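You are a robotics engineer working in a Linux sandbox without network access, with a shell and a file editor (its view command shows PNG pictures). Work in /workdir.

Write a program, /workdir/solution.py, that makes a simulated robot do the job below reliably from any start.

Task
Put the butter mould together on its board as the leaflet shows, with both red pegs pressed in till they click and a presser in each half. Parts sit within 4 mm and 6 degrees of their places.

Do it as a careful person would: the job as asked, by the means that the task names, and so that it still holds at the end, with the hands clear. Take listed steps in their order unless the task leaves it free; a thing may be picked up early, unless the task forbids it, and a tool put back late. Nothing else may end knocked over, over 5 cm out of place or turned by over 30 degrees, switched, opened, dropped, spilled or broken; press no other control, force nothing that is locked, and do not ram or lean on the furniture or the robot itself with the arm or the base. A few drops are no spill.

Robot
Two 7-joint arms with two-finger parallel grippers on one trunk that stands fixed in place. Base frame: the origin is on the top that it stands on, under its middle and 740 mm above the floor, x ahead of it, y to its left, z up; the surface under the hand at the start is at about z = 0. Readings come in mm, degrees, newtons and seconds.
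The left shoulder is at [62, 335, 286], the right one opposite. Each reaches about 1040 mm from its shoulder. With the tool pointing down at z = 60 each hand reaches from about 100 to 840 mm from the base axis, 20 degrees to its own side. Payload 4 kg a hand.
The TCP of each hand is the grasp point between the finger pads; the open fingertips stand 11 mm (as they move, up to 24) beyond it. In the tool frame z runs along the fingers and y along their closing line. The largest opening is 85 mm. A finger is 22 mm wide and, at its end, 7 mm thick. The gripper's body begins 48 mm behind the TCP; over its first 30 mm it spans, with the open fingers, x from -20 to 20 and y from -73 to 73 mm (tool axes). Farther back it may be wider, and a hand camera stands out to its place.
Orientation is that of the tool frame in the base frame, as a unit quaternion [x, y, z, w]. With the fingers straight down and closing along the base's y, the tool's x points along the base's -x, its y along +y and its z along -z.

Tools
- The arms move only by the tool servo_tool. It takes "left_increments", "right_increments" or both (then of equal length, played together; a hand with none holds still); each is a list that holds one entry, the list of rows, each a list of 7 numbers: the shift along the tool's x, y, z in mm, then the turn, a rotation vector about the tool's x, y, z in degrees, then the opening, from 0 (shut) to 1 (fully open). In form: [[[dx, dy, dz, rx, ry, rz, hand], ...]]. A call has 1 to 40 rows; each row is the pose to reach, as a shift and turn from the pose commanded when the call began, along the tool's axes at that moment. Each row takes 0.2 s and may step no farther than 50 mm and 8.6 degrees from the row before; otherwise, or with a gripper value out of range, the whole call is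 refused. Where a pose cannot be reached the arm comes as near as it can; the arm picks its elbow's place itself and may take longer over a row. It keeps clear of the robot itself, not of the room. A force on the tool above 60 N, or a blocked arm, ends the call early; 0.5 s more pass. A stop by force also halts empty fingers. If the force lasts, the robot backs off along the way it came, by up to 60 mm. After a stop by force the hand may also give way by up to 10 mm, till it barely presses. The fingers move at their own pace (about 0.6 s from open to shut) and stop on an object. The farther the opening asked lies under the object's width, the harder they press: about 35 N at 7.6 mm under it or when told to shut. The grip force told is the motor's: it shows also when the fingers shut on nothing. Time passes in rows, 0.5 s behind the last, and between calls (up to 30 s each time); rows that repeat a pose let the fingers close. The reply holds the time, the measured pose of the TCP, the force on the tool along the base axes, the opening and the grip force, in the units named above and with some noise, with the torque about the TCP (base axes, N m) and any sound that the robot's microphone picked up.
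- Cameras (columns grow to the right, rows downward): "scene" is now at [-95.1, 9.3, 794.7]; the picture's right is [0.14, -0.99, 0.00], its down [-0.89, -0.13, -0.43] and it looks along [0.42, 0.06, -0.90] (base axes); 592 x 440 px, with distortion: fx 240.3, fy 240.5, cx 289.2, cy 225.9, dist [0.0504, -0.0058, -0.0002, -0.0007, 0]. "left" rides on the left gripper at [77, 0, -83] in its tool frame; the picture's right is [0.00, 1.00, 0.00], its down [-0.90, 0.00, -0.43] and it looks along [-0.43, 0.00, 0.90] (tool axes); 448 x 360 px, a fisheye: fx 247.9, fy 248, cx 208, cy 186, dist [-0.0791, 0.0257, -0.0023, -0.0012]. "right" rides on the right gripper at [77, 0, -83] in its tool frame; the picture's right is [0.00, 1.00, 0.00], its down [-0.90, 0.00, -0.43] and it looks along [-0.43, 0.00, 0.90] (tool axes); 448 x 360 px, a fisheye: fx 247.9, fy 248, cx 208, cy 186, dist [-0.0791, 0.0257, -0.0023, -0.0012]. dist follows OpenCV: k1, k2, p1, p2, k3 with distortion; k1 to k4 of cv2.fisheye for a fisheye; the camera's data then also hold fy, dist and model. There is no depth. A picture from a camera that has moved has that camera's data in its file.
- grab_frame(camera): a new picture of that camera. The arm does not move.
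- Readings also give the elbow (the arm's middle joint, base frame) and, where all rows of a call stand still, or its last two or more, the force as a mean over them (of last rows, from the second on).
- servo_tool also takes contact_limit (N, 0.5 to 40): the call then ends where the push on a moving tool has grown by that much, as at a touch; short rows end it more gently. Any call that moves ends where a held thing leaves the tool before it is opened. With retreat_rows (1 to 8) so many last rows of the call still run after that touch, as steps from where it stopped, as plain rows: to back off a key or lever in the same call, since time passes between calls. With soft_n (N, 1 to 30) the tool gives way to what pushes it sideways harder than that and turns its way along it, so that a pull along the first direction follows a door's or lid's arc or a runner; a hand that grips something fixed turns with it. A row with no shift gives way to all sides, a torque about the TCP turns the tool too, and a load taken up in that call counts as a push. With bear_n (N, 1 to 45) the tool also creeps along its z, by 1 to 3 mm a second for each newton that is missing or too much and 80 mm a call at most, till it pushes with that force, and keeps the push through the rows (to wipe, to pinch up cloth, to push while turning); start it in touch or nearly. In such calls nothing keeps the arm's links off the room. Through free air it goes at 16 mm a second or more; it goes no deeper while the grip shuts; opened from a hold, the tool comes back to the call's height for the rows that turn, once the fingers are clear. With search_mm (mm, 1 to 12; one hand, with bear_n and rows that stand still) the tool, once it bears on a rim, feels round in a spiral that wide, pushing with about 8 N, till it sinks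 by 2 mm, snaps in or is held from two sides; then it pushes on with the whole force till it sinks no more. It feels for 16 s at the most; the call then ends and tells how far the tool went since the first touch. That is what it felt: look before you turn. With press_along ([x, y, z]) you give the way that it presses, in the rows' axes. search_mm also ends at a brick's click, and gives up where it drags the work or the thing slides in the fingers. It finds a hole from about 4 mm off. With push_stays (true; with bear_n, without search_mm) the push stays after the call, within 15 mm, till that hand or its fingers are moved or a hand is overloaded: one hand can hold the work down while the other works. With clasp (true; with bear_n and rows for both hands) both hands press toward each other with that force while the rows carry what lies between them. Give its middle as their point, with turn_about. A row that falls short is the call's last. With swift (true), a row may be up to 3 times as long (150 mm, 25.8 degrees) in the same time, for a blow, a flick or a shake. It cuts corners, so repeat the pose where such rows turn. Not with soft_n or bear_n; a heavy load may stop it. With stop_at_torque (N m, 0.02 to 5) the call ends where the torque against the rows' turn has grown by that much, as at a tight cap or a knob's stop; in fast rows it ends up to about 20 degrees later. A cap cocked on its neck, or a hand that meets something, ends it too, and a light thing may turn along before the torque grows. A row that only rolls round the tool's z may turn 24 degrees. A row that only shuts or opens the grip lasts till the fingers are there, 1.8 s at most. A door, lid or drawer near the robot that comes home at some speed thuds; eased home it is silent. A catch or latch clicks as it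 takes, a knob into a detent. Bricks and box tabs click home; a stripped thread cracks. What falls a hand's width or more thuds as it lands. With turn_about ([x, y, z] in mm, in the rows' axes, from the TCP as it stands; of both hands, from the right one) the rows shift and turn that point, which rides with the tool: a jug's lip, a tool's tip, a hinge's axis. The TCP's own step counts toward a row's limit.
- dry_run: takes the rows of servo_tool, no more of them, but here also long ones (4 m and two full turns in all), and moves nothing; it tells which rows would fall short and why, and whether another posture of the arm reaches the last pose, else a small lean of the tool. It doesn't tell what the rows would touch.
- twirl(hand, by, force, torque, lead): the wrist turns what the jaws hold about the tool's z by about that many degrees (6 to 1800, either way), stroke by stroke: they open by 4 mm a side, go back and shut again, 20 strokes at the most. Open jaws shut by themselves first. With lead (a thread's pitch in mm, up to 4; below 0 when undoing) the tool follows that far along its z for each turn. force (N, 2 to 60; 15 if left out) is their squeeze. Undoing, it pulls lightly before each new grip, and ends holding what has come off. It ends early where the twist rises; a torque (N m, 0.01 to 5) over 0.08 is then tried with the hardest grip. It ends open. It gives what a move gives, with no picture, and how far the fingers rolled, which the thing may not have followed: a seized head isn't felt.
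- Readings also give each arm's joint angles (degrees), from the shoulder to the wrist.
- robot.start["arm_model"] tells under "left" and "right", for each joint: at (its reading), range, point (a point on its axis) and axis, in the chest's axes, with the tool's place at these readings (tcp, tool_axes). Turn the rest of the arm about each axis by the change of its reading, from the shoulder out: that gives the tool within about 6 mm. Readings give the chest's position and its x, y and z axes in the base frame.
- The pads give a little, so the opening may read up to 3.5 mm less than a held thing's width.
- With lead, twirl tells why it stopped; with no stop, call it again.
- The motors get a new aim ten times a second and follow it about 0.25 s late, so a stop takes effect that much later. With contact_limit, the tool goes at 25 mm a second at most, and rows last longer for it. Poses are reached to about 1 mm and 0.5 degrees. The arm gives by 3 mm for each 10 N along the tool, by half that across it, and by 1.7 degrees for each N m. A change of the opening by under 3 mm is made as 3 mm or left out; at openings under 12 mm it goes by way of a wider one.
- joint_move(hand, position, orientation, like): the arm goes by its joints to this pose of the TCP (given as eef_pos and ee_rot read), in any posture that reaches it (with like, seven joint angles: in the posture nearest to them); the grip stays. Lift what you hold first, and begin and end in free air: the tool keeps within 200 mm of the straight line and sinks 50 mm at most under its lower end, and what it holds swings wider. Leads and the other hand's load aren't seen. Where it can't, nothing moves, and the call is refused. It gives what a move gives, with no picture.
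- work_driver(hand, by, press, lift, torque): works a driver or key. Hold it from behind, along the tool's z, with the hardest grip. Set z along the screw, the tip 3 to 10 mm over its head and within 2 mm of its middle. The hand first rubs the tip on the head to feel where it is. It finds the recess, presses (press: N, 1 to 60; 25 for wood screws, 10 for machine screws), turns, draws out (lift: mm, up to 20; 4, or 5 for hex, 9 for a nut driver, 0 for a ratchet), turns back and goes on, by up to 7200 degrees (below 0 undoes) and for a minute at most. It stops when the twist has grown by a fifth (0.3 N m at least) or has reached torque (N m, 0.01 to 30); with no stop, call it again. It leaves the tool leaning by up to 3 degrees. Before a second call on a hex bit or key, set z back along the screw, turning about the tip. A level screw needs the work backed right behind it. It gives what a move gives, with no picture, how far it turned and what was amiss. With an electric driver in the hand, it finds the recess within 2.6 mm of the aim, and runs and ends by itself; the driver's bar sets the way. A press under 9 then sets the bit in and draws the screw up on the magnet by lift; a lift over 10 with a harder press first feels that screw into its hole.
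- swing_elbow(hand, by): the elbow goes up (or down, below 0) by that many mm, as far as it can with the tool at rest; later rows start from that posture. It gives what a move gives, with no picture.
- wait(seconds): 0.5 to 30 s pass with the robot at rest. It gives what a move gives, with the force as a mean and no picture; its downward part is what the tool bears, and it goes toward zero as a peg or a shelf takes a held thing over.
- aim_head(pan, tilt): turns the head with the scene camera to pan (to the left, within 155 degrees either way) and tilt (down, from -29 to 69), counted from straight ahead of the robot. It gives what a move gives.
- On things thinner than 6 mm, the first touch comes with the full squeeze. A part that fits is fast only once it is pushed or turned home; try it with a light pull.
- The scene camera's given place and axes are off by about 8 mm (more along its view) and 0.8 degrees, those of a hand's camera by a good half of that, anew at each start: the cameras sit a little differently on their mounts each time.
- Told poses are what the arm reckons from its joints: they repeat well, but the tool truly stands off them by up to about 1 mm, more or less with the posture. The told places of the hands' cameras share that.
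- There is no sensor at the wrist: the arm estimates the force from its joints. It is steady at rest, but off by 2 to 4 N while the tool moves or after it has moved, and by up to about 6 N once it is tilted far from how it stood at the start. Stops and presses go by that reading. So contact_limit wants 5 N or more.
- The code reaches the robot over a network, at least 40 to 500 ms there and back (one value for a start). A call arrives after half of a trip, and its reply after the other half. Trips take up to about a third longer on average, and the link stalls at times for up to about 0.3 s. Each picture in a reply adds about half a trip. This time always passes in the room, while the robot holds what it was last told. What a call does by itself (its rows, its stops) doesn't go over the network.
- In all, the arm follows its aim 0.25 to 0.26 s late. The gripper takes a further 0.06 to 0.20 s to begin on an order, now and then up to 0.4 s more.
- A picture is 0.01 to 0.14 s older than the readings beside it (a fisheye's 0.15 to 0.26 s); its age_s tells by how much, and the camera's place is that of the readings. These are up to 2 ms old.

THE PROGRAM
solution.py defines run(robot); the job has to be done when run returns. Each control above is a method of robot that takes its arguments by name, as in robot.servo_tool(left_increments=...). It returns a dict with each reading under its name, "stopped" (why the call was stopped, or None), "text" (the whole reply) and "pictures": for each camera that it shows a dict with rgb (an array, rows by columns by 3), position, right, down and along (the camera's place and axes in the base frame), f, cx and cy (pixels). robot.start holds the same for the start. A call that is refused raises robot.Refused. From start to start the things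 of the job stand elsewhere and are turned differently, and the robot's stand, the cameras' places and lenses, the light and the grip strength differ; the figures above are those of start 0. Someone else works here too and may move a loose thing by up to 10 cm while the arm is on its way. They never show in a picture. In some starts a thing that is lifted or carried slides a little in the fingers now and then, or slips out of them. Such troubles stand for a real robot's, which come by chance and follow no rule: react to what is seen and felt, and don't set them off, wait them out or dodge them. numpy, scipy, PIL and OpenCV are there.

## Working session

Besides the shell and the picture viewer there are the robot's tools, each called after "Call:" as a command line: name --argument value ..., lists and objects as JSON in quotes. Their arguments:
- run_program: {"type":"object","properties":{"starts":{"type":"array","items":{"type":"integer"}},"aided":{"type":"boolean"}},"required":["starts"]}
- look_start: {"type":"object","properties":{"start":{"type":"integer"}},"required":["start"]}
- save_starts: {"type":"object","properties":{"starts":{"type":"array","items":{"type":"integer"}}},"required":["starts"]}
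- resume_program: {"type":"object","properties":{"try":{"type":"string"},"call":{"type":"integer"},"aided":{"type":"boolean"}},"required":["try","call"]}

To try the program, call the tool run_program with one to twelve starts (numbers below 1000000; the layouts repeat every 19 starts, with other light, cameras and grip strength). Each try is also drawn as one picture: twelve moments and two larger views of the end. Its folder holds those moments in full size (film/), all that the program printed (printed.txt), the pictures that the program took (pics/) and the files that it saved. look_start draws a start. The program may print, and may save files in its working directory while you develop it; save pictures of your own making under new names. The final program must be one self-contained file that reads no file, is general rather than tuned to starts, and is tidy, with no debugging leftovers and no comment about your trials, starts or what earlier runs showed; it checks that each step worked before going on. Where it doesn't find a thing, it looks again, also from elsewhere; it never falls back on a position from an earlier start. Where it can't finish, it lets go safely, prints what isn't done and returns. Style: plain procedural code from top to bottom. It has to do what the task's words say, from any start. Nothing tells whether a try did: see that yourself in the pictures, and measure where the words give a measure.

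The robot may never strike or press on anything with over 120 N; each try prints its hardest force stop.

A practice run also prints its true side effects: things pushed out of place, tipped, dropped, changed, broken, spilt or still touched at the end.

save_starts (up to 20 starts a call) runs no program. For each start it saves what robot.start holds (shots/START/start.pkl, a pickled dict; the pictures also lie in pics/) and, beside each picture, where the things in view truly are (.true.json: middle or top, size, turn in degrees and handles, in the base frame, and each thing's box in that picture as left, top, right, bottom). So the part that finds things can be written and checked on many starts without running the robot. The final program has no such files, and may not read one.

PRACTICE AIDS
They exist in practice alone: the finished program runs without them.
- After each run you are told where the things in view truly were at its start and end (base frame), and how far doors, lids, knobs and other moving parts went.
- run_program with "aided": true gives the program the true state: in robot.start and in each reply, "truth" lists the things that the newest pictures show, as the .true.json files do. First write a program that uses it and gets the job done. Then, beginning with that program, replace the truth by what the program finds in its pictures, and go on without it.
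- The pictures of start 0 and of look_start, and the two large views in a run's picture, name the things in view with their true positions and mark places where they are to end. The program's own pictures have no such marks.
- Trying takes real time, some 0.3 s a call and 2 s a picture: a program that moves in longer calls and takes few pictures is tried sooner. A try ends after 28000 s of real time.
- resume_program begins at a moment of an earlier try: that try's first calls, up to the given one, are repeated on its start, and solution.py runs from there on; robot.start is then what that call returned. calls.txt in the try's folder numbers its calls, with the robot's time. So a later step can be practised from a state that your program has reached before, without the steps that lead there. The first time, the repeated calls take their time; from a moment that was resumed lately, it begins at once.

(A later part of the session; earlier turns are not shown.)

```bash
cd /workdir && cat src/c_vision.py src/d_table.py
```

```text
# ---------------------------------------------------------------- pictures

def told_pose(picture):
    axes = np.column_stack([picture["right"], picture["down"], picture["along"]])
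    return pose(picture["position"], Rotation.from_matrix(axes).as_matrix())


def make_view(picture, told, mount, balls, hiders):
    """A picture with its camera's data. mount is how far the camera sits off its told pose;
    balls are the arms, and hiders are posed shapes that may stand in the view."""
    rgb = np.asarray(picture["rgb"])[..., :3].astype(np.float32)
    view = dict(told=told, T=told @ untwist(mount), hiders=hiders, fisheye=picture.get("model") == "fisheye",
                focal=np.array([picture["f"], picture.get("fy", picture["f"])]),
                centre=np.array([picture["cx"], picture["cy"]]), dist=np.array(picture.get("dist", np.zeros(5))),
                signal=rgb @ np.float32([[1 / 3, 1.6, 0], [1 / 3, -1.6, 1.6], [1 / 3, 0, -1.6]]),
                tint=np.log(cv2.GaussianBlur(rgb, (0, 0), 0.8) + 8) @ np.float32([[1 / 3, 1, 0], [1 / 3, -1, 1], [1 / 3, 0, -1]]))
    pixels = pixel_grid(view)
    view["rays"] = rays_of(view, pixels)
    free = (pixels > 3).all(2) & (pixels < pixels[-1, -1] - 3).all(2)
    if view["fisheye"]:
        free &= np.linalg.norm((pixels - view["centre"]) / view["focal"], axis=2) < 0.95
    to_balls = balls[:, :3] - view["T"][:3, 3]
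    grazing = np.sqrt(np.maximum((to_balls ** 2).sum(1) - balls[:, 3] ** 2, 1))
    covered = (view["rays"][::4, ::4] @ to_balls.T > grazing).any(2)
    view["free"] = free & ~np.kron(covered, np.ones((4, 4), bool))[:len(free), :free.shape[1]]
    return view


def pixel_grid(view):
    return np.moveaxis(np.indices(view["tint"].shape[:2])[::-1], 0, 2).astype(float)


def lens(view, square):
    k = view["dist"]
    if view["fisheye"]:
        return 1 + square * (k[0] + square * (k[1] + square * (k[2] + square * k[3])))
    return 1 + square * (k[0] + square * k[1])


def project(view, points):
    c = (points - view["T"][:3, 3]) @ view["T"][:3, :3]
    side = np.hypot(c[..., 0], c[..., 1]) + 1e-9
    r = np.minimum(np.arctan2(side, c[..., 2]), 1.5)
    r = r if view["fisheye"] else np.tan(np.minimum(r, 1.1))
    return view["centre"] + view["focal"] * c[..., :2] * (r * lens(view, r * r) / side)[..., None]


def rays_of(view, pixels):
    n = (pixels - view["centre"]) / view["focal"]
    bent = np.linalg.norm(n, axis=-1) + 1e-9
    r = bent
    for _ in range(6):
        r = bent / lens(view, r * r)
    r = r if view["fisheye"] else np.arctan(r)
    return np.concatenate([n * (np.sin(r) / bent)[..., None], np.cos(r)[..., None]], -1) @ view["T"][:3, :3].T


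def on_level(view, rays, z=0.0):
    origin = view["T"][:3, 3]
    return origin + rays * ((z - origin[2]) / np.minimum(rays[..., 2], -1e-3))[..., None]


def lookup(image, pixels):
    """The image's values at the nearest pixels; outside it, those of its border."""
    columns, rows = np.moveaxis((pixels + 0.5).astype(int), -1, 0)
    return image[rows.clip(0, image.shape[0] - 1), columns.clip(0, image.shape[1] - 1)]


def sample(image, pixels, interpolation=cv2.INTER_LINEAR):
    """The image at these pixels, which have two leading axes."""
    return cv2.remap(image, np.ascontiguousarray(pixels, np.float32), None, interpolation,
                     borderMode=cv2.BORDER_REPLICATE)


def unhidden(view, points, solids):
    origin = view["T"][:3, 3]
    reach = np.linalg.norm(points - origin, axis=1)
    rays = (points - origin) / reach[:, None]
    seen = lookup(view["free"], project(view, points))
    for form, T in solids + view["hiders"]:
        seen[seen] = ray_entries(form, T, origin, rays[seen], 0.4) > reach[seen] - 0.3
    return seen


def visible_edges(view, pieces, T, others):
    """The edge points of rigidly joined pieces (shape, pose in T) that a view shows, in T's frame."""
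    eye = apply(inv(T), view["T"][:3, 3])
    points, along, outline = [], [], []
    for form, P in pieces:
        to_eye = apply(inv(P), eye) - form["points"]
        a, b = (to_eye * form["n1"]).sum(1) > 0, (to_eye * form["n2"]).sum(1) > 0
        keep = (a != b) | (a & form["crease"])
        points.append(apply(P, form["points"][keep]))
        along.append(form["along"][keep] @ P[:3, :3].T)
        outline.append((a != b)[keep])
    points, along, outline = np.vstack(points), np.vstack(along), np.concatenate(outline)
    world = apply(T, points)
    seen = unhidden(view, world, [(form, T @ P) for form, P in pieces] + others)
    points, along, outline, world = points[seen], along[seen], outline[seen], world[seen]
    pixels = project(view, world)
    tangent = project(view, world + along @ T[:3, :3].T) - pixels
    weight = np.minimum(2 * np.linalg.norm(tangent, axis=1), 2.5) / 2.5 * np.where(outline, 1.0, 0.5)
    tangent = unit(tangent)
    normal = tangent[:, ::-1] * (1, -1)
    crowded = np.zeros(len(points), bool)
    if len(points):
        i, j = cKDTree(pixels).query_pairs(4.0, output_type="ndarray").T
        apart = np.abs(((pixels[i] - pixels[j]) * normal[i]).sum(1))
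        close = (np.abs((normal[i] * normal[j]).sum(1)) > 0.95) & (apart > 0.7) & (apart < 3.0)
        crowded[i[close]] = crowded[j[close]] = True
    return dict(points=points, pixels=pixels, normal=normal, weight=weight, crowded=crowded)


def pixel_motion(view, T, points):
    """How the pixels of T's points move with a small twist in T's own frame: (point, 2, 6)."""
    moved = np.stack([points] + [apply(untwist(0.1 * six), points) for six in np.eye(6)])
    pixels = project(view, apply(T, moved))
    return np.moveaxis(pixels[1:] - pixels[0], 0, 2) / 0.1


def edge_profiles(view, pixels, normal, span):
    """The contrast across each edge point, every half pixel out to the span on both sides."""
    steps = np.arange(-span - 1, span + 1.1, 0.5)
    line = pixels[:, None] + steps[:, None] * normal[:, None]
    aside = (normal[:, ::-1] * (1, -1))[:, None]
    colours = sum(sample(view["signal"], line + s * aside, cv2.INTER_CUBIC) for s in (-1.2, 0, 1.2)) / 3
    slope = (colours[:, 4:] - colours[:, :-4] + colours[:, 3:-1] - colours[:, 1:-3]) / 3
    return steps[2:-2], np.linalg.norm(slope, axis=2) / (colours[..., 0].mean(1, keepdims=True) + 25)


def nearest_edges(view, edges, reach):
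    """For each edge point the offset to the likeliest edge in the picture, and how clear that is."""
    steps, contrast = edge_profiles(view, edges["pixels"], edges["normal"], np.ceil(2 * reach + 1))
    before, here, after = contrast[:, :-2], contrast[:, 1:-1], contrast[:, 2:]
    merit = np.where((here > before) & (here >= after), here, 0) * np.exp(-0.5 * (steps[1:-1] / reach) ** 2)
    pick = (np.arange(len(merit)), merit.argmax(1))
    before, here, after = before[pick], here[pick], after[pick]
    offset = steps[1:-1][pick[1]] + 0.25 * (before - after) / np.minimum(before + after - 2 * here, -1e-9)
    found = merit[pick] > 0
    return np.where(found, offset, 9.0), np.where(found, here ** 2 / (here ** 2 + 0.035 ** 2), 0)


def fit_pose(pieces, T, views, others, slack, prior=None, axes=np.eye(3), reaches=(3, 2, 1.5, 1, 1)):
    """Moves rigid pieces till their edges lie on those of the pictures.

    slack is how far (three shifts, three turns about the pieces' middle, along axes) the pose may lie
    off the prior. Gives the pose and its quality: the mean of the share of all visible edges that are
    confirmed and of that share in the way of moving that is confirmed least.
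    """
    prior = T if prior is None else prior
    pivot = pose(apply(pieces[0][1], pieces[0][0]["middle"]), prior[:3, :3].T @ axes)
    pieces = [(form, inv(pivot) @ P) for form, P in pieces]
    T, prior, stiffness = T @ pivot, prior @ pivot, 1 / np.maximum(slack, 1e-3) ** 2
    for reach in reaches:
        table = [np.zeros((0, 10))]
        for view in views:
            edges = visible_edges(view, pieces, T, others)
            if len(edges["points"]) > 4:
                motion = np.einsum("ni,nij->nj", edges["normal"], pixel_motion(view, T, edges["points"]))
                table.append(np.column_stack([motion, *nearest_edges(view, edges, reach), edges["weight"], edges["crowded"]]))
        table = np.vstack(table)
        motion, (offset, clear, weight, crowded) = table[:, :6], table[:, 6:].T
        weight = weight * (1 - 0.85 * crowded)
        firmness = lambda weights: (motion.T * weights) @ motion + np.diag(stiffness)
        step, drift = np.zeros(6), twist(inv(prior) @ T)
        for _ in range(4):
            trust = weight * clear / (1 + ((offset - motion @ step) / (0.6 * reach)) ** 2) ** 2
            step = np.linalg.solve(firmness(trust), motion.T @ (trust * offset) - stiffness * drift)
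        T = T @ untwist(step)
    confirmed = weight * clear * (np.abs(offset - motion @ step) < 1.2 + crowded)
    least = np.linalg.eigvals(np.linalg.solve(firmness(weight), firmness(confirmed))).real.min()
    return T @ inv(pivot), (confirmed.sum() + least * weight.sum()) / (2 * weight.sum() + 1.5)


# ---------------------------------------------------------------- the table top

def depth_image(view, solids):
    """How far each pixel's ray runs before it meets a hider or one of these solids; 0 where the arms are."""
    rays = view["rays"][::2, ::2]
    depth = np.full(rays.shape[:2], 1e4)
    for form, T in view["hiders"] + solids:
        depth = np.minimum(depth, ray_entries(form, T, view["T"][:3, 3], rays.reshape(-1, 3)).reshape(depth.shape))
    return np.kron(depth, np.ones((2, 2)))[:len(view["free"]), :view["free"].shape[1]] * view["free"]


def inside(box, points, margin=0.0):
    T, low, high = box
    local = apply(inv(T), points)[..., :2]
    return ((local > np.array(low[:2]) + margin) & (local < np.array(high[:2]) - margin)).all(-1)


def bare_wood(view, table, usual=None):
    """The pixels that show the table's own colour, and that colour; it is near the usual one if that is known."""
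    pixels = (depth_image(view, []) > 5e3) & inside(table, on_level(view, view["rays"]), 10)
    near = lambda colour: pixels & (np.abs(view["tint"] - colour) < (0.6, 0.06, 0.07)).all(2)
    sure = pixels if usual is None else near(usual)
    if sure.sum() > 2000:
        usual = np.median(view["tint"][sure], axis=0)
    elif usual is None:
        usual = np.median(view["tint"][view["free"]], axis=0)
    return near(usual), usual


def grain_matches(a, b, table):
    """Pairs of pixels in two views that show the same patch of the table's grain."""
    middle = (a["T"][:3, 3] + b["T"][:3, 3]) / 2 * (1, 1, 0)
    grid = middle + np.dstack([*np.meshgrid(*[np.arange(-280.0, 281)] * 2), np.zeros((561, 561))])
    maps, usable = [], True
    for view in (a, b):
        pixels = project(view, grid)
        light = sample(np.ascontiguousarray(view["tint"][..., 0]), pixels, cv2.INTER_CUBIC)
        maps.append(cv2.GaussianBlur(light, (0, 0), 1.0) - cv2.GaussianBlur(light, (0, 0), 5.0))
        usable = usable & (cv2.blur(np.float32(lookup(bare_wood(view, table)[0], pixels)), (47, 47)) > 0.97)
    pairs, patch, reach = [], 20, 16
    for row, column in np.argwhere(usable[40:-40:20, 40:-40:20]) * 20 + 40:
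        cut = lambda image, half: image[row - half:row + half + 1, column - half:column + half + 1]
        likeness = cv2.matchTemplate(cut(maps[1], patch + reach), cut(maps[0], patch), cv2.TM_CCOEFF_NORMED)
        _, best, _, (i, j) = cv2.minMaxLoc(likeness)
        if best < 0.6 or min(i, j) < 1 or max(i, j) >= 2 * reach:
            continue
        n = likeness[j - 1:j + 2, i - 1:i + 2]
        mixed = (n[0, 2] + n[2, 0] - n[2, 2] - n[0, 0]) / 4
        bend = np.array([[2 * best - n[1, 2] - n[1, 0], mixed], [mixed, 2 * best - n[2, 1] - n[0, 1]]])
        if np.linalg.eigvalsh(bend)[0] > 0.003:
            shift = np.array([i, j]) - reach + np.linalg.solve(bend, (n[1, 2] - n[1, 0], n[2, 1] - n[0, 1])) / 2
            pairs.append([project(a, grid[row, column]), project(b, grid[row, column] + np.r_[shift, 0])])
    return np.array(pairs).reshape(-1, 2, 2)


def find_mount(views, table):
    """How a hand camera sits off its told place: so that its views of the table's grain agree."""
    def remount(mount):
        for view in views:
            view["T"] = view["told"] @ untwist(mount)

    def misses(mount):
        remount(mount)
        return np.concatenate([(on_level(a, rays_of(a, pairs[:, 0])) - on_level(b, rays_of(b, pairs[:, 1])))[:, :2].ravel()
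                               for a, b, pairs in matches] + [mount / (12, 12, 25, 1.5, 1.5, 1.5)])

    mount = twist(inv(views[0]["told"]) @ views[0]["T"])
    for scale in (2.0, 0.6):
        matches = [(a, b, grain_matches(a, b, table)) for k, a in enumerate(views) for b in views[:k]]
        mount = least_squares(misses, mount, loss="cauchy", f_scale=scale, x_scale=(1, 1, 1, 0.2, 0.2, 0.2)).x
        agreeing = (np.abs(misses(mount)[:-6]).reshape(-1, 2).max(1) < 1.5).sum()
    for view in views:
        view["rays"] = rays_of(view, pixel_grid(view))
    return mount, agreeing
```

```bash
cd /workdir && cat src/d_zfind.py src/e_arms.py
```

```text
# ---------------------------------------------------------------- finding things
# A colour is a tint (brightness, red over green, green over blue, as logarithms less the table's)
# with the lower triangle of the matrix that spreads it.

COLOURS = {
    "table": [((0.0, 0.0, 0.0), (0.28, -0.022, 0.021, -0.016, 0.008, 0.014))],
    "pine": [((-0.1, 0.13, 0.15), (0.22, -0.036, 0.026, -0.024, 0.013, 0.026))],
    "light": [((0.14, 0.03, 0.1), (0.24, -0.042, 0.028, -0.036, 0.027, 0.022)),
              ((-0.55, 0.13, 0.18), (0.3, -0.03, 0.03, -0.037, 0.028, 0.04))],
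    "dark": [((-0.27, 0.17, 0.02), (0.27, -0.068, 0.056, -0.06, 0.06, 0.03)),
             ((-0.86, 0.26, 0.22), (0.38, -0.047, 0.094, -0.074, 0.092, 0.049)),
             ((-1.45, 0.45, 0.43), (0.28, -0.031, 0.073, 0.017, 0.103, 0.09))],
    "brown": [((-0.68, 0.2, 0.18), (0.43, -0.036, 0.03, -0.028, 0.025, 0.038))],
    "red": [((-0.34, 0.62, -0.01), (0.35, -0.112, 0.13, -0.082, 0.016, 0.06))],
    "glaze": [((-0.77, 0.36, 0.24), (0.28, -0.052, 0.053, -0.091, 0.099, 0.05)),
              ((0.15, -0.1, -0.08), (0.3, -0.015, 0.02, -0.041, 0.01, 0.021))],
    "paper": [((0.36, -0.13, -0.15), (0.22, -0.018, 0.028, -0.012, 0.012, 0.02))],
}


def add_clues(view, table_colour):
    """Gives a view how likely each pixel is to show each colour, and the direction of its edges."""
    tint, densities = view["tint"] - np.float32(table_colour), {}
    for name, parts in COLOURS.items():
        densities[name] = 0
        for mean, triangle in parts:
            spread = np.zeros((3, 3), np.float32)
            spread[np.tril_indices(3)] = triangle
            square = (((tint - np.float32(mean)) @ np.linalg.inv(spread).T) ** 2).sum(2)
            densities[name] += (1 + square / 10) ** -6.5 / (16 * spread.diagonal().prod() * len(parts))
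    rivals = densities["table"] + 0.1 * sum(densities.values()) + 0.3
    view["likely"] = {name: density / (density + rivals) for name, density in densities.items()}
    smooth = cv2.GaussianBlur(view["signal"], (0, 0), 0.8)
    gx, gy = [cv2.Sobel(smooth, -1, *order) / (8 * smooth[..., :1] + 200) for order in ((1, 0), (0, 1))]
    xx, yy, xy = (gx * gx).sum(2), (gy * gy).sum(2), (gx * gy).sum(2)
    view["edges"] = cv2.GaussianBlur(np.dstack([yy - xx, -2 * xy]) / (xx + yy + 0.03 ** 2)[..., None], (0, 0), 1.5)
    return view


def posed(poses, points, origin=1.0):
    return np.einsum("nij,mj->nmi", poses[:, :3, :3], points) + origin * poses[:, None, :3, 3]


def sighted(view, depth, points):
    """The pixels of these points, and how much the view tells about each: nothing where it is hidden."""
    pixels, reach = project(view, points), np.linalg.norm(points - view["T"][:3, 3], axis=-1)
    return pixels, (lookup(depth, pixels) > reach - 4) * np.minimum(450 / reach, 1.5) ** 2


def colour_score(wood, points, views, depths):
    """For each row of points, how well the views show the colour there (0 to 1)."""
    total, amount = 0.0, 0.06 * points.shape[1]
    for view, depth in zip(views, depths):
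        pixels, weight = sighted(view, depth, points)
        total, amount = total + (weight * lookup(view["likely"][wood], pixels)).sum(1), amount + weight.sum(1)
    return total / amount


def edge_score(form, poses, views, depths):
    """For each pose, how well the views show edges along the shape's (about 0 to 1)."""
    keep = np.flatnonzero(form["crease"] | (np.arange(len(form["crease"])) % 3 == 0))
    keep = np.random.default_rng(0).permutation(keep)[:90]
    points, along = posed(poses, form["points"][keep]), posed(poses, form["along"][keep], 0)
    total, amount = 0.0, 4.0
    for view, depth in zip(views, depths):
        to_eye = np.einsum("nji,nj->ni", poses[:, :3, :3], view["T"][:3, 3] - poses[:, :3, 3])[:, None] - form["points"][keep]
        a, b = (to_eye * form["n1"][keep]).sum(2) > 0, (to_eye * form["n2"][keep]).sum(2) > 0
        pixels, weight = sighted(view, depth, points)
        u, v = np.moveaxis(project(view, points + along) - pixels, 2, 0)
        weight = weight * np.where(a != b, 1.0, 0.4 * (a & form["crease"][keep]))
        field = lookup(view["edges"], pixels)
        fit = (field[..., 0] * (u * u - v * v) + field[..., 1] * 2 * u * v) / (u * u + v * v + 0.01)
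        total, amount = total + (weight * fit).sum(1), amount + weight.sum(1)
    return total / amount


def best_poses(form, poses, views, depths, count, spacing):
    """The few poses, well apart, at which the shape's colour and edges suit the views best."""
    for body, kept in ((8, 4000), (40, 1000)):
        score = np.concatenate([colour_score(form["wood"], posed(some, form["body"][:body]), views, depths)
                                for some in np.array_split(poses, len(poses) // 4000 + 1)])
        order = np.argsort(-score)[:kept]
        poses, score = poses[order], score[order]
    score, best = score + 1.5 * edge_score(form, poses, views, depths), []
    middles = posed(poses, form["middle"][None])[:, 0]
    while len(best) < count and score.max() > 0.3:
        best.append(poses[score.argmax()])
        turned = np.abs(poses[:, :3, 0] @ best[-1][:3, 0]) < 0.95
        apart = np.linalg.norm(middles - middles[score.argmax()], axis=1) > spacing
        score = np.where(apart | (turned & (len(form["boxes"]) > 0)), score, -1)
    return best


def search_level(form, rest, span, cells, views, depths, count):
    """The likeliest poses of a shape that rests so over one of the cells, turned by up to span degrees."""
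    heights = np.percentile(apply(rest, form["body"])[:, 2], (20, 50, 80))
    score = colour_score(form["wood"], cells[:, None] + heights[:, None] * Z, views, depths)
    cells = cells[np.argsort(-score)[:min((score > 0.2).sum(), 1500)]]
    turns = np.array([turn(Z, yaw) @ rest for yaw in np.arange(0, span, max(400 / form["radius"], 3))])
    poses = np.tile(turns, (len(cells), 1, 1))
    poses[:, :3, 3] += np.repeat(cells, len(turns), axis=0)
    return best_poses(form, poses, views, depths, count, 0.2 * form["radius"] + 4) if len(cells) else []


def cells_in(box, step):
    T, low, high = box
    x, y = np.meshgrid(np.arange(low[0], high[0], step), np.arange(low[1], high[1], step))
    return apply(T, np.column_stack([x.ravel(), y.ravel(), 0 * x.ravel()]))


def find_table(view):
    """The table top as a box whose x points to the wall: the place that holds the most wood, with the least round it."""
    tint = view["tint"] - bare_wood(view, (np.eye(4), (-50, -300), (400, 300)))[1]
    warmth = np.minimum(tint[..., 1] + 0.05, tint[..., 2]) + 0.08 * np.maximum(tint[..., 0], 0)
    votes = np.float32(np.clip((warmth + 0.07) / 0.03, -1, 1) * view["free"])
    grid, places = cells_in((np.eye(4), (-1400, -1400), (1400, 1400)), 10.0).reshape(280, 280, 3), []
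    near = (grid[..., 0] > 0) & (np.abs(grid[..., :2]) < TABLE / 2).all(2)
    for yaw in range(-80, 81):
        tally = lookup(votes, project(view, apply(turn(Z, yaw), grid)))
        inner, outer = [cv2.boxFilter(tally, -1, (int(x), int(y)), normalize=False) for x, y in (TABLE / 10, TABLE / 10 + 12)]
        score = (2 * inner - outer)[near]
        places.append((score.max(), yaw, grid[near][score.argmax()]))
    _, yaw, middle = max(places, key=lambda place: place[0])
    return turn(Z, yaw) @ pose(middle), -TABLE / 2, TABLE / 2


def find_leaflet(views, table):
    """The pose of the leaflet's leaning face: paper just inside its rim, and none just outside."""
    depths = [depth_image(view, []) for view in views]
    poses = np.array([pose(cell) @ turn(Z, yaw_of(table[0]) - 90 + yaw) @ turn(X, -27) for yaw in range(-30, 31, 3)
                      for cell in cells_in((table[0], (0, -450), (330, 450)), 12.0) + 3 * Z])
    angles = np.radians(np.arange(0, 360, 6))
    rim = np.column_stack([np.cos(angles), 0 * angles, np.sin(angles)])
    rim /= np.abs(rim).max(1, keepdims=True)
    margins = np.resize((10, 18, 45), 60)[:, None] * rim
    for count, kept in ((4, 3000), (1, 1)):
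        inner, outer = [colour_score("paper", posed(poses, (rim * (210, 0, 148) + 148 * Z + way * margins)[::count]),
                                     views, depths) for way in (-1, 1)]
        poses = poses[np.argsort(outer - inner)[:kept]]
    return poses[0], (inner - outer).max()

# ---------------------------------------------------------------- kinematics

def arm_at_zero(start, hand):
    """The arm's joint points, axes and tool pose in the base frame with all joints at zero."""
    chest, model = pose(start["chest position"], np.array(start["chest axes"], float).T), start["arm_model"][hand]
    points, axes = apply(chest, model["point"]), unit(np.array(model["axis"], float) @ chest[:3, :3].T)
    tool = chest @ pose(model["tcp"], Rotation.from_matrix(np.array(model["tool_axes"], float).T).as_matrix())
    for j in range(7):
        back = pose(points[j]) @ turn(axes[j], -model["at"][j]) @ pose(-points[j])
        points[j + 1:], axes[j + 1:], tool = apply(back, points[j + 1:]), axes[j + 1:] @ back[:3, :3].T, back @ tool
    return dict(points=np.vstack([points, tool[:3, 3]]), axes=axes, rotation=tool[:3, :3],
                limits=np.array(model["range"], float), shoulder=np.r_[points[0, :2], points[1, 2]])


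def forward(arm, joints):
    """For rows of joint angles: the joints' points with the TCP, their axes, and the tool's poses."""
    joints = np.radians(np.atleast_2d(joints))
    R = np.tile(np.eye(3), (len(joints), 1, 1))
    points, axes = np.tile(arm["points"], (len(joints), 1, 1)), np.empty((len(joints), 7, 3))
    for j in range(7):
        axes[:, j] = R @ arm["axes"][j]
        R = R @ Rotation.from_rotvec(joints[:, j, None] * arm["axes"][j]).as_matrix()
        points[:, j + 1] = points[:, j] + R @ (arm["points"][j + 1] - arm["points"][j])
    tools = np.tile(np.eye(4), (len(joints), 1, 1))
    tools[:, :3, :3], tools[:, :3, 3] = R @ arm["rotation"], points[:, 7]
    return points, axes, tools


def joint_room(arm, joints):
    return np.minimum(joints - arm["limits"][:, 0], arm["limits"][:, 1] - joints).min(-1)


def follow(arm, joints, T, rounds=5):
    """The joint angles nearest to these that put the tool at T, and whether they do."""
    joints = np.array(np.atleast_2d(joints), float)
    for k in range(rounds + 1):
        points, axes, tools = forward(arm, joints)
        spin = Rotation.from_matrix(T[:3, :3] @ tools[:, :3, :3].transpose(0, 2, 1)).as_rotvec()
        miss = np.hstack([T[:3, 3] - points[:, 7], 200 * spin])
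        if k < rounds:
            J = np.concatenate([np.cross(axes, points[:, 7:] - points[:, :7]), 200 * axes], 2)
            step = J @ np.linalg.solve(J.transpose(0, 2, 1) @ J + 25 * np.eye(6), miss[..., None])
            joints += np.degrees(np.clip(step[..., 0], -0.3, 0.3))
    return joints, np.linalg.norm(miss, axis=1) < 1


def postures(arm, T):
    """Joint angles with the elbow up that put the tool at T, with their costs."""
    heights = arm["points"][:, 2]
    upper, fore = heights[3] - heights[1], heights[5] - heights[3]
    to_wrist = T[:3, 3] - T[:3, 2] * (heights[7] - heights[5]) - arm["shoulder"]
    span, way = np.linalg.norm(to_wrist), unit(to_wrist)
    bend = (span ** 2 - upper ** 2 - fore ** 2) / (2 * upper * fore)
    if not -0.83 < bend < 0.97:
        return np.zeros((0, 7)), np.zeros(0)
    swivel, up = np.radians([0, -12, 12, -25, 25, -40, 40])[:, None], unit(Z - way * way[2])
    along = (span ** 2 + upper ** 2 - fore ** 2) / (2 * span)
    elbow = way * along + np.sqrt(upper ** 2 - along ** 2) * (np.cos(swivel) * up + np.sin(swivel) * np.cross(way, up))
    hinge = unit(np.cross(elbow, to_wrist))
    links = [np.stack([np.cross(hinge, z), hinge, z], 2) for z in (unit(elbow), unit(to_wrist - elbow))]
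    shoulder, wrist = euler_zyz(links[0]), euler_zyz(links[1].transpose(0, 2, 1) @ T[:3, :3] @ arm["rotation"].T)
    backward = np.abs(shoulder[:, 2]) > 90
    shoulder[backward] = shoulder[backward] * (1, -1, 1) + (180, 0, 180)
    joints = np.column_stack([shoulder, np.full(len(wrist), np.degrees(np.arccos(bend))), wrist])
    joints, reached = follow(arm, joints * np.sign(arm["axes"].sum(1)), T, 3)
    joints = (joints + 180) % 360 - 180
    room = joint_room(arm, joints)
    cost = 0.3 * np.degrees(np.abs(swivel[:, 0])) + 0.05 * np.abs(joints[:, 4]) + 2 * np.maximum(12 - room, 0)
    keep = reached & (room > 3) & (np.abs(joints[:, 4]) < 100)
    return joints[keep], cost[keep]


def euler_zyz(R):
    """Turns about z, y and z that make up each rotation."""
    first, last = np.arctan2(R[:, 1, 2], R[:, 0, 2]), np.arctan2(R[:, 2, 1], -R[:, 2, 0])
    return np.degrees(np.column_stack([first, np.arccos(np.clip(R[:, 2, 2], -1, 1)), last]))


# ---------------------------------------------------------------- clearance
# The moving parts of the robot are balls (x, y, z, radius); what they must miss are posed boxes.

def hand_balls(width):
    tip, y = finger_reach(width), width / 2
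    finger = [(x, y + 3.5, tip - 3.5, 3.6) for x in (-7.5, 0, 7.5)]
    finger += [(x, y + 6.5, tip - back, 6.8) for x in (-4.5, 4.5) for back in (13, 22, 31, 40)]
    finger += [(x, y + out, tip - back, 9) for x in (-6, 6) for out, back in ((8, 50), (24, 52))]
    finger += [(x, out, z, 13) for x in (-7, 7) for out, z in ((40 + 0.55 * y, tip - 72), (55 + 0.2 * y, tip - 92))]
    body = [(0, 0, -68, 22), (0, 18, -70, 22), (0, -18, -70, 22), (-44, 0, -96, 20), (-44, 0, -112, 20),
            (82, 0, -100, 25), (55, 0, -115, 15), (55, 28, -155, 31), (55, -28, -155, 31),
            (0, 0, -115, 42), (0, 0, -160, 42), (0, 0, -205, 42), (0, 0, -250, 45), (0, 0, -300, 52)]
    return np.array(finger + [(x, -y, z, r) for x, y, z, r in finger] + body, float)


def part_balls(kind, T):
    """Small balls that outline a part at a pose."""
    points = SHAPES[kind]["points"]
    points = points[::len(points) // 70 + 1]
    return np.column_stack([apply(T, points), np.full(len(points), 2.0)])


def posed_balls(balls, tools):
    """Balls that ride with the tool, at each of its poses: (pose, ball, 4)."""
    tools = np.reshape(tools, (-1, 4, 4))
    centres = np.einsum("nij,mj->nmi", tools[:, :3, :3], balls[:, :3]) + tools[:, None, :3, 3]
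    return np.concatenate([centres, np.broadcast_to(balls[:, 3:], centres.shape[:2] + (1,))], 2)


def link_balls(points):
    """Balls along the upper arm and the forearm, from rows of joint points."""
    shares = np.linspace(0.2, 1, 5)[:, None]
    centres = np.concatenate([points[:, None, a] + shares * (points[:, None, b] - points[:, None, a])
                              for a, b in ((1, 3), (3, 5))], 1)
    return np.concatenate([centres, np.full(centres.shape[:2] + (1,), 52.0)], 2)


def box_clearance(balls, boxes):
    """For each row of balls the least distance to the boxes (pose, low, high); below 0 inside one."""
    least = np.full(len(balls), 300.0)
    for T, low, high in boxes:
        beyond = np.abs(apply(inv(T), balls[..., :3]) - (np.add(low, high)) / 2) - np.subtract(high, low) / 2
        distance = np.linalg.norm(np.maximum(beyond, 0), axis=-1) + np.minimum(beyond.max(-1), 0)
        least = np.minimum(least, (distance - balls[..., 3]).min(1))
    return least


def ball_clearance(balls, others):
    apart = np.linalg.norm(balls[:, :, None, :3] - others[:, :3], axis=-1)
    return (apart - balls[:, :, None, 3] - others[:, 3]).min((1, 2))


def solids(job, skip=()):
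    """The shapes and poses of the known things that stand on the table or in the mould."""
    return [(SHAPES[thing["kind"]], thing["pose"]) for thing in job["things"] if not any(thing is t for t in skip)]


def column_balls(arm):
    x, y, z = arm["shoulder"]
    return np.array([(x, y, h, 49) for h in range(15, 230, 30)] + [(x, y, z, 66)], float)


MAST = np.array([(0, 0, 20, 50), (-45, 0, 80, 30), (0, 0, 80, 30), (45, 0, 80, 30), (-95, 0, 795, 80)]
                + [(-0.176 * z, 0, z, 30) for z in range(110, 800, 35)], float)


def arm_balls(job, hand, joints):
    points, _, tools = forward(job["arms"][hand], joints)
    return np.concatenate([link_balls(points), posed_balls(hand_balls(85.0), tools)], 1)


def tool_clearance(job, tools, balls, skip=()):
    """How far the balls that ride with the tool stay from everything but the arms' moving links."""
    balls = posed_balls(balls, tools)
    things = [(T, low, high) for form, T in solids(job, skip) for low, high in form["hulls"]]
    fixed = np.vstack([MAST] + [column_balls(arm) for arm in job["arms"].values()])
    return np.min([(balls[..., 2] - balls[..., 3]).min(1), box_clearance(balls, things),
                   box_clearance(balls, job["room"]) - 8, ball_clearance(balls, fixed) - 10], axis=0)


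def link_clearance(job, hand, joints):
    balls = link_balls(forward(job["arms"][hand], joints)[0])
    fixed = np.vstack([MAST, column_balls(job["arms"][other(hand)])])
    return np.minimum(box_clearance(balls, job["room"]) - 8, ball_clearance(balls, fixed) - 10)


def other(hand):
    return HANDS[hand == "left"]


def shifted(T, shift):
    return pose(shift) @ T


def spaced(keys):
    """Joint angles from key to key in steps of a few degrees."""
    path = [keys[0]]
    for a, b in zip(keys, keys[1:]):
        count = int((np.abs(b - a) / (2.5, 2.5, 2.5, 3, 5, 4, 6)).max()) + 1
        path += list(np.linspace(a, b, count + 1)[1:])


def route(job, hand, start, goal, balls, partner=None):
    """A clear path of joint angles: direct, else by way of higher and folded postures. None without one."""
    arm = job["arms"][hand]
    ends = forward(arm, [start, goal])[2]
    for height, radius in ((0, 900), (40, 900), (120, 560), (150, 400), (170, 270), (330, 200)):
        keys = [start]
        for joints, T in zip((start, goal), ends):
            out = (T[:3, 3] - arm["shoulder"]) * (1, 1, 0)
            inward = unit(out) * min(radius - np.linalg.norm(out), 0)
            rise = max(height + ends[:, 2, 3].max() * (radius > 600) + 190 * (radius < 600) - T[2, 3], 0) * (height > 0)
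            keys.append(follow(arm, joints, shifted(T, inward + rise * Z), 8)[0][0])
        path = spaced(keys + [goal])
        points, _, tools = forward(arm, path)
        riding = posed_balls(balls, tools)
        lowest = (riding[..., 2] - riding[..., 3]).min(1)
        if joint_room(arm, path[1:]).min() < min(2, joint_room(arm, start)) or lowest.min() < min(
                SAFE_HEIGHT, lowest[0], lowest[-1]) - 8:
            continue
        clear = np.minimum(tool_clearance(job, tools, balls), link_clearance(job, hand, path))
        if partner is not None:
            clear = np.minimum(clear, ball_clearance(np.concatenate([riding, link_balls(points)], 1), partner) - 10)
        if clear.min() > min(10, clear[0] - 1, max(clear[-1] - 1, 0)):
            return path
    return None
```

```bash
cd /workdir && cat src/f_motion.py src/g_survey.py
```

```text
# ---------------------------------------------------------------- moving

DOWN = pose(rotation=np.diag([-1.0, 1.0, -1.0]))


def note(job, reply):
    """Keeps the readings of a reply."""
    for hand in HANDS:
        if hand + "_eef_pos" in reply:
            job["tool"][hand] = pose(reply[hand + "_eef_pos"], Rotation.from_quat(reply[hand + "_ee_rot"]).as_matrix())
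            job["joints"][hand] = np.array(reply[hand + "_joint angles"], float)
            job["width"][hand] = float(reply[hand + "_width"])
            job["force"][hand] = np.array(reply[hand + "_ft_force"], float)
    job["clicks"] += "click" in reply["text"]
    return reply


def rows_through(start, poses, step):
    """The poses of the rows that lead through these poses, none farther than step from the last."""
    rows, last = [], start
    for k, T in enumerate(poses):
        if k + 1 < len(poses) and max(np.divide(gap(last, poses[k + 1]), (step, 7.5))) < 1:
            continue
        six = twist(inv(last) @ T)
        count = int(max(np.divide(gap(last, T), (step, 7.5)))) + 1
        rows += [last @ untwist(six * (j + 1) / count) for j in range(count)]
        last = T
    return rows


def increments(job, hand, rows):
    start = inv(job["aim"][hand])
    return {hand + "_increments": [[[*map(float, twist(start @ T)), float(job["opening"][hand] / OPEN)] for T in rows]]}


def glide(job, hand, poses, opening=None, step=40.0, rest=1, **options):
    """Moves the tool through the poses. Gives why it was stopped, or None; unguarded, a stop is a fault."""
    if opening is not None:
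        job["opening"][hand] = float(np.clip(opening, 0, OPEN))
    rows = rows_through(job["aim"][hand], poses, step)
    rows += rows[-1:] * rest
    while rows:
        count = next((k for k, T in enumerate(rows[:40]) if gap(job["aim"][hand], T)[1] > 150), 40)
        reply = note(job, job["robot"].servo_tool(**increments(job, hand, rows[:count]), **options))
        aim, rows = rows[:count][-1], rows[count:]
        off = twist(inv(aim) @ job["tool"][hand])
        astray = reply["stopped"] or np.linalg.norm(off[:3]) > 5 or np.linalg.norm(off[3:]) > 3
        job["aim"][hand] = aim @ untwist(off * (1.0 if astray else 0.0 if options else 0.35))
        if astray and not options:
            raise RuntimeError(f"the {hand} arm didn't get there ({reply['stopped'] or 'it fell short'})")
        if astray:
            return reply["stopped"] or "it fell short"
    return None


def set_opening(job, hand, opening):
    glide(job, hand, [job["aim"][hand]], opening, rest=2)


def reachable(job, hand, poses):
    """Asks the robot whether the tool can pass through these poses from where it is."""
    rows = poses[::-1][::len(poses) // 30 + 1][::-1]
    return "short" not in job["robot"].dry_run(**increments(job, hand, rows))["text"]


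def move_by_joints(job, hand, joints, T):
    reply = note(job, job["robot"].joint_move(
        hand=hand, position=T[:3, 3].tolist(), orientation=Rotation.from_matrix(T[:3, :3]).as_quat().tolist(),
        like=joints.tolist()))
    job["aim"][hand] = job["tool"][hand]
    if reply["stopped"]:
        raise RuntimeError(f"the {hand} arm was stopped ({reply['stopped']})")


def riding_balls(job, hand):
    """The hand's balls, with those of what it holds."""
    balls, held = hand_balls(job["width"][hand]), job["held"][hand]
    return np.vstack([balls, part_balls(held["kind"], held["in_hand"])]) if held else balls


def travel(job, hand, T, goal, opening=None, beyond=(), may_park=True):
    """Takes the tool to T in the posture goal along a clear path. The other arm first makes way,
    also for the postures that come beyond."""
    start, balls = job["joints"][hand], riding_balls(job, hand)
    path = route(job, hand, start, goal, balls)
    if path is not None and may_park:
        make_way(job, other(hand), np.vstack([path, *beyond]))
    path = route(job, hand, start, goal, balls, arm_balls(job, other(hand), job["joints"][other(hand)])[0])
    if path is None:
        raise RuntimeError(f"no clear way for the {hand} arm")
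    tools = list(forward(job["arms"][hand], path)[2][1:-1]) + [T]
    if reachable(job, hand, tools):
        glide(job, hand, tools, opening, step=32.0 if job["held"][hand] else 45.0)
        if np.abs(job["joints"][hand] - goal)[3:].max() > 12:
            move_by_joints(job, hand, goal, T)
        return
    for k in np.linspace(0, len(tools), len(tools) // 10 + 2)[1:].astype(int):
        move_by_joints(job, hand, path[k], tools[k - 1])
    glide(job, hand, [T], opening)


def station(job, hand, bearing, radius, height, roll):
    """A tool pose about the arm's shoulder, fingers down; bearing counts outward from straight ahead."""
    x, y, _ = job["arms"][hand]["shoulder"]
    return flat(x, y, height, bearing * np.sign(y)) @ flat(radius, 0, 0, 180 + roll) @ DOWN


def best_posture(job, hand, T, balls):
    """The best clear posture with the tool at T, or None."""
    if tool_clearance(job, T, balls)[0] < 10:
        return None
    joints, cost = postures(job["arms"][hand], T)
    if len(joints):
        cost = np.where(link_clearance(job, hand, joints) > 10, cost, np.inf)
    return joints[cost.argmin()] if np.isfinite(cost).any() else None


def make_way(job, hand, path):
    """Folds this arm away if it is near the joint path that the other arm is going to take."""
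    swept = arm_balls(job, other(hand), path[::-1][::len(path) // 12 + 1])
    swept[:, 10:, 3] += 45.0 * bool(job["held"][other(hand)])
    room = lambda joints: min(ball_clearance(swept, arm_balls(job, hand, joints)[0]).min(), 110)
    now, balls, options = job["joints"][hand], riding_balls(job, hand), []
    if room(now) > 60:
        return
    for bearing in range(-150, 151, 25):
        for roll in (-90, 0, 90):
            T = station(job, hand, bearing, 240, 300, roll)
            joints = best_posture(job, hand, T, balls)
            if joints is not None and room(joints) > room(now):
                options.append((np.abs(joints - now)[[0, 6]] @ (0.1, 0.03) - room(joints), T, joints))
    partner = arm_balls(job, other(hand), job["joints"][other(hand)])[0]
    for _, T, joints in sorted(options, key=lambda option: option[0]):
        if route(job, hand, now, joints, balls, partner) is not None:
            return travel(job, hand, T, joints, may_park=False)


# ---------------------------------------------------------------- keeping track of the things
# A thing is a dict with its kind and pose; one that sits in the mould also has its place on the board.

COUNTS = {"board": 1, "plate": 1, "side": 2, "end": 2, "divider": 1, "peg": 2, "presser": 2,
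          "rack": 1, "block": 1, "crock": 2}
PARTS = ("board", "plate", "side", "end", "divider", "peg", "presser")
ROUND = ("peg", "crock")
RACKED = {"side": 8.0, "divider": 8.0, "peg": 6.0}  # how high their feet stand in the rack and the peg block
CONFIRMED = {"peg": 0.5, "crock": 0.3, "rack": 0.55, "presser": 0.73}
STANDING = np.array([20, 20, 1.5, 0.7, 0.7, 20])


def view_of(job, camera, picture):
    balls, hiders = [MAST[MAST[:, 2] < 700]], []
    for hand in HANDS:
        links = arm_balls(job, hand, job["joints"][hand])[0]
        balls += [column_balls(job["arms"][hand]), links[:10] if hand == camera else links + (0, 0, 0, 8)]
    told = told_pose(picture)
    if camera in HANDS:
        told = job["tool"][camera] @ job["camera"][camera]
        hiders.append((gripper_outline(job["width"][camera]), job["tool"][camera]))
    return make_view(picture, told, job["mount"].get(camera, np.zeros(6)), np.vstack(balls), hiders)


def look(job, hand):
    view = view_of(job, hand, job["robot"].grab_frame(camera=hand)["pictures"][hand])
    return add_clues(view, bare_wood(view, job["table"], job["wood"].get(hand))[1])


def find_room(job):
    """Finds the table, the wall behind it and the leaflet before anything moves."""
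    robot, pictures = job["robot"], job["robot"].start["pictures"]
    for pan, tilt in ((0, 62), (25, 55), (-25, 55), (None, None)):
        views = {camera: view_of(job, camera, picture) for camera, picture in pictures.items()}
        table = job["table"] = find_table(views["scene"])
        leaflet, quality = find_leaflet([add_clues(view, bare_wood(view, table)[1]) for view in views.values()], table)
        if quality > 0.3:
            break
        if pan is None:
            raise RuntimeError("the leaflet wasn't found, so it isn't safe to move")
        robot.aim_head(pan=pan, tilt=tilt)
        pictures = {camera: robot.grab_frame(camera=camera)["pictures"][camera] for camera in HANDS + ("scene",)}
    back, side = TABLE / 2
    job["room"] = [(leaflet, (-215, -4, 0), (215, 170, 300)), (table[0], (back - 30, -3000, -500), (2000, 3000, 2000)),
                   (table[0], (back - 130, side, -500), (2000, 3000, 2000)),
                   (table[0], (back - 130, -3000, -500), (2000, -side, 2000))]


def new_job(robot):
    job = dict(robot=robot, arms={hand: arm_at_zero(robot.start, hand) for hand in HANDS}, tool={}, joints={}, width={},
               force={}, clicks=0, things=[], opening=dict.fromkeys(HANDS, OPEN), held=dict.fromkeys(HANDS),
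               mount={}, wood={})
    note(job, robot.start)
    job["aim"] = dict(job["tool"])
    job["camera"] = {hand: inv(job["tool"][hand]) @ told_pose(robot.start["pictures"][hand]) for hand in HANDS}
    return job


def of_kind(job, kind):
    return [thing for thing in job["things"] if thing["kind"] == kind]


def forget(job, thing):
    job["things"] = [t for t in job["things"] if t is not thing]


def missing(job, kind):
    held = [thing for thing in job["held"].values() if thing and thing["kind"] == kind]
    return COUNTS[kind] - len(of_kind(job, kind)) - len(held)


def alone(kind):
    return [(SHAPES[kind], np.eye(4))]


def overlaps(form, T, others):
    """Whether a good part of the shape at T lies within one of the other solids, or of one of them in it."""
    share = lambda a, A, b, B: (box_clearance(np.pad(apply(A, a["body"]), ((0, 0), (0, 1)))[:, None],
                                              [(B, low, high) for low, high in b["hulls"]]) < 0).mean()
    return any(max(share(form, T, *solid), share(*solid, form, T)) > 0.2 for solid in others
               if {form["wood"], solid[0]["wood"]} != {"red", "brown"})


def judge(kind, pieces, T, views, others, depths, slack=STANDING):
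    """Fits pieces near T. Gives their pose, and by how much it passes for a thing of that kind (below 0: not)."""
    form = SHAPES[kind]
    slack = slack * (1, 1, 1, 1, 1, kind not in ROUND)
    T, quality = fit_pose(pieces, T, views, others, slack, reaches=(4, 2.5, 1.5, 1, 1))
    colour = colour_score(form["wood"], posed(T[None], form["body"]), views, depths)[0]
    if colour < 0.35 or overlaps(form, T, others):
        return T, -1.0
    return T, quality - CONFIRMED.get(kind, 0.66)


def likely_poses(kind, cells, views, depths, count):
    span = 1 if kind in ROUND else 180
    return [T for z in {RACKED.get(kind, 0.0), RACKED.get(kind, 0.0) * (kind == "peg")}
            for T in search_level(SHAPES[kind], flat(0, 0, z), span, cells, views, depths, count)]


def find_missing(job, views, kinds):
    """Adds the things that the views show and that aren't known yet, the surest first."""
    cells = cells_in(job["table"], 5.0)
    for _ in range(3):
        known, found = solids(job), []
        depths = [depth_image(view, known) for view in views]
        for kind in [kind for kind in kinds if missing(job, kind)]:
            found += [(kind, *judge(kind, alone(kind), T, views, known, depths))
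                      for T in likely_poses(kind, cells, views, depths, 3 + missing(job, kind))]
        for kind, T, margin in sorted(found, key=lambda candidate: -candidate[2]):
            if margin > 0 and missing(job, kind) and not overlaps(SHAPES[kind], T, solids(job)):
                job["things"].append(dict(kind=kind, pose=T))
        if len(job["things"]) == len(known):
            return


def visit_station(job, hands, cells, interest):
    """Takes pictures from over the spot where most is to be seen. Gives the hand, and the views."""
    spots = [(hand, bearing, radius) for hand in hands for bearing in range(-120, 121, 15) for radius in (270, 380, 490)]
    gain = lambda spot: interest @ np.exp(-(np.linalg.norm(cells - station(job, *spot, 0, 0)[:3, 3], axis=1) / 300) ** 4)
    for hand, bearing, radius in sorted(spots, key=gain, reverse=True):
        stops = [(radius, 280, -90), (radius + 50, 175, 0), (radius, 280, 90)][::1 if hand not in job["mount"] else 2]
        tools = [station(job, hand, bearing, *stop) for stop in stops]
        balls, now = riding_balls(job, hand), job["joints"][hand]
        goals = [best_posture(job, hand, T, balls) for T in tools]
        if any(goal is None for goal in goals):
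            continue
        order = 1 if abs(goals[0][6] - now[6]) < abs(goals[-1][6] - now[6]) else -1
        if route(job, hand, now, goals[::order][0], balls) is not None:
            views = []
            for T, goal in list(zip(tools, goals))[::order]:
                travel(job, hand, T, goal, OPEN)
                views.append(look(job, hand))
            return hand, views
    raise RuntimeError("there is no clear place to look from")


def survey(job, near=None):
    """Looks from one spot after another till all the parts are known, beginning near a point if one is given."""
    cells = cells_in(job["table"], 40.0)
    focus = apply(job["table"][0], (-50, 0, 0)) if near is None else near
    interest = 0.1 + np.exp(-(np.linalg.norm((cells - focus)[:, :2], axis=1) / (600 if near is None else 200)) ** 2)
    views = {hand: [] for hand in HANDS}
    for _ in range(9):
        free = [hand for hand in HANDS if not job["held"][hand]]
        hand, new = visit_station(job, [hand for hand in free if hand not in job["mount"]] or free, cells, interest)
        views[hand] += new
        for view in new:
            interest = interest * (1 - 0.5 * np.minimum(sighted(view, depth_image(view, []), cells)[1], 1.4))
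        if hand not in job["mount"]:
            mount, agreeing = find_mount(views[hand], job["table"])
            if agreeing > 60:
                job["mount"][hand] = mount
                job["wood"][hand] = np.median([bare_wood(view, job["table"])[1] for view in views[hand]], axis=0)
        if len(job["mount"]) == len(HANDS):
            recent = views["left"][-6:] + views["right"][-6:]
            find_missing(job, recent, PARTS + ("block", "crock"))
            if not any(missing(job, kind) for kind in PARTS):
                return find_missing(job, recent, ("rack",))
    raise RuntimeError("not found: " + ", ".join(kind for kind in PARTS if missing(job, kind)))


def group_of(job, thing):
    """A thing with those that go where it goes, and their shapes and poses in its frame."""
    riders = [t for t in job["things"] if "place" in t] if thing["kind"] == "board" else []
    return [thing] + riders, alone(thing["kind"]) + [(SHAPES[t["kind"]], t["place"]) for t in riders]


def relocate(job, thing, view, slack=STANDING):
    """Fits a thing anew where it was, or else nearby. False if the view doesn't show it."""
    (group, pieces), kind, old = group_of(job, thing), thing["kind"], thing["pose"]
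    others = solids(job, group)
    depths = [depth_image(view, others)]
    T, margin = judge(kind, pieces, old, [view], others, depths, slack)
    if margin < 0:
        cells = cells_in((flat(*old[:2, 3]), (-130, -130), (130, 130)), 4.0)
        fits = [judge(kind, pieces, T, [view], others, depths, slack) for T in likely_poses(kind, cells, [view], depths, 4)]
        T, margin = max(fits + [(T, margin)], key=lambda fit: fit[1])
    if margin < 0:
        return False
    thing["pose"] = min((T @ S for S in symmetries(kind)), key=lambda T: gap(T, old)[1])
    for rider in group[1:]:
        rider["pose"] = thing["pose"] @ rider["place"]
    return True


def symmetries(kind):
    return [turn(Z, angle) for angle in range(0, 360, 30 if kind == "peg" else 180)]
```

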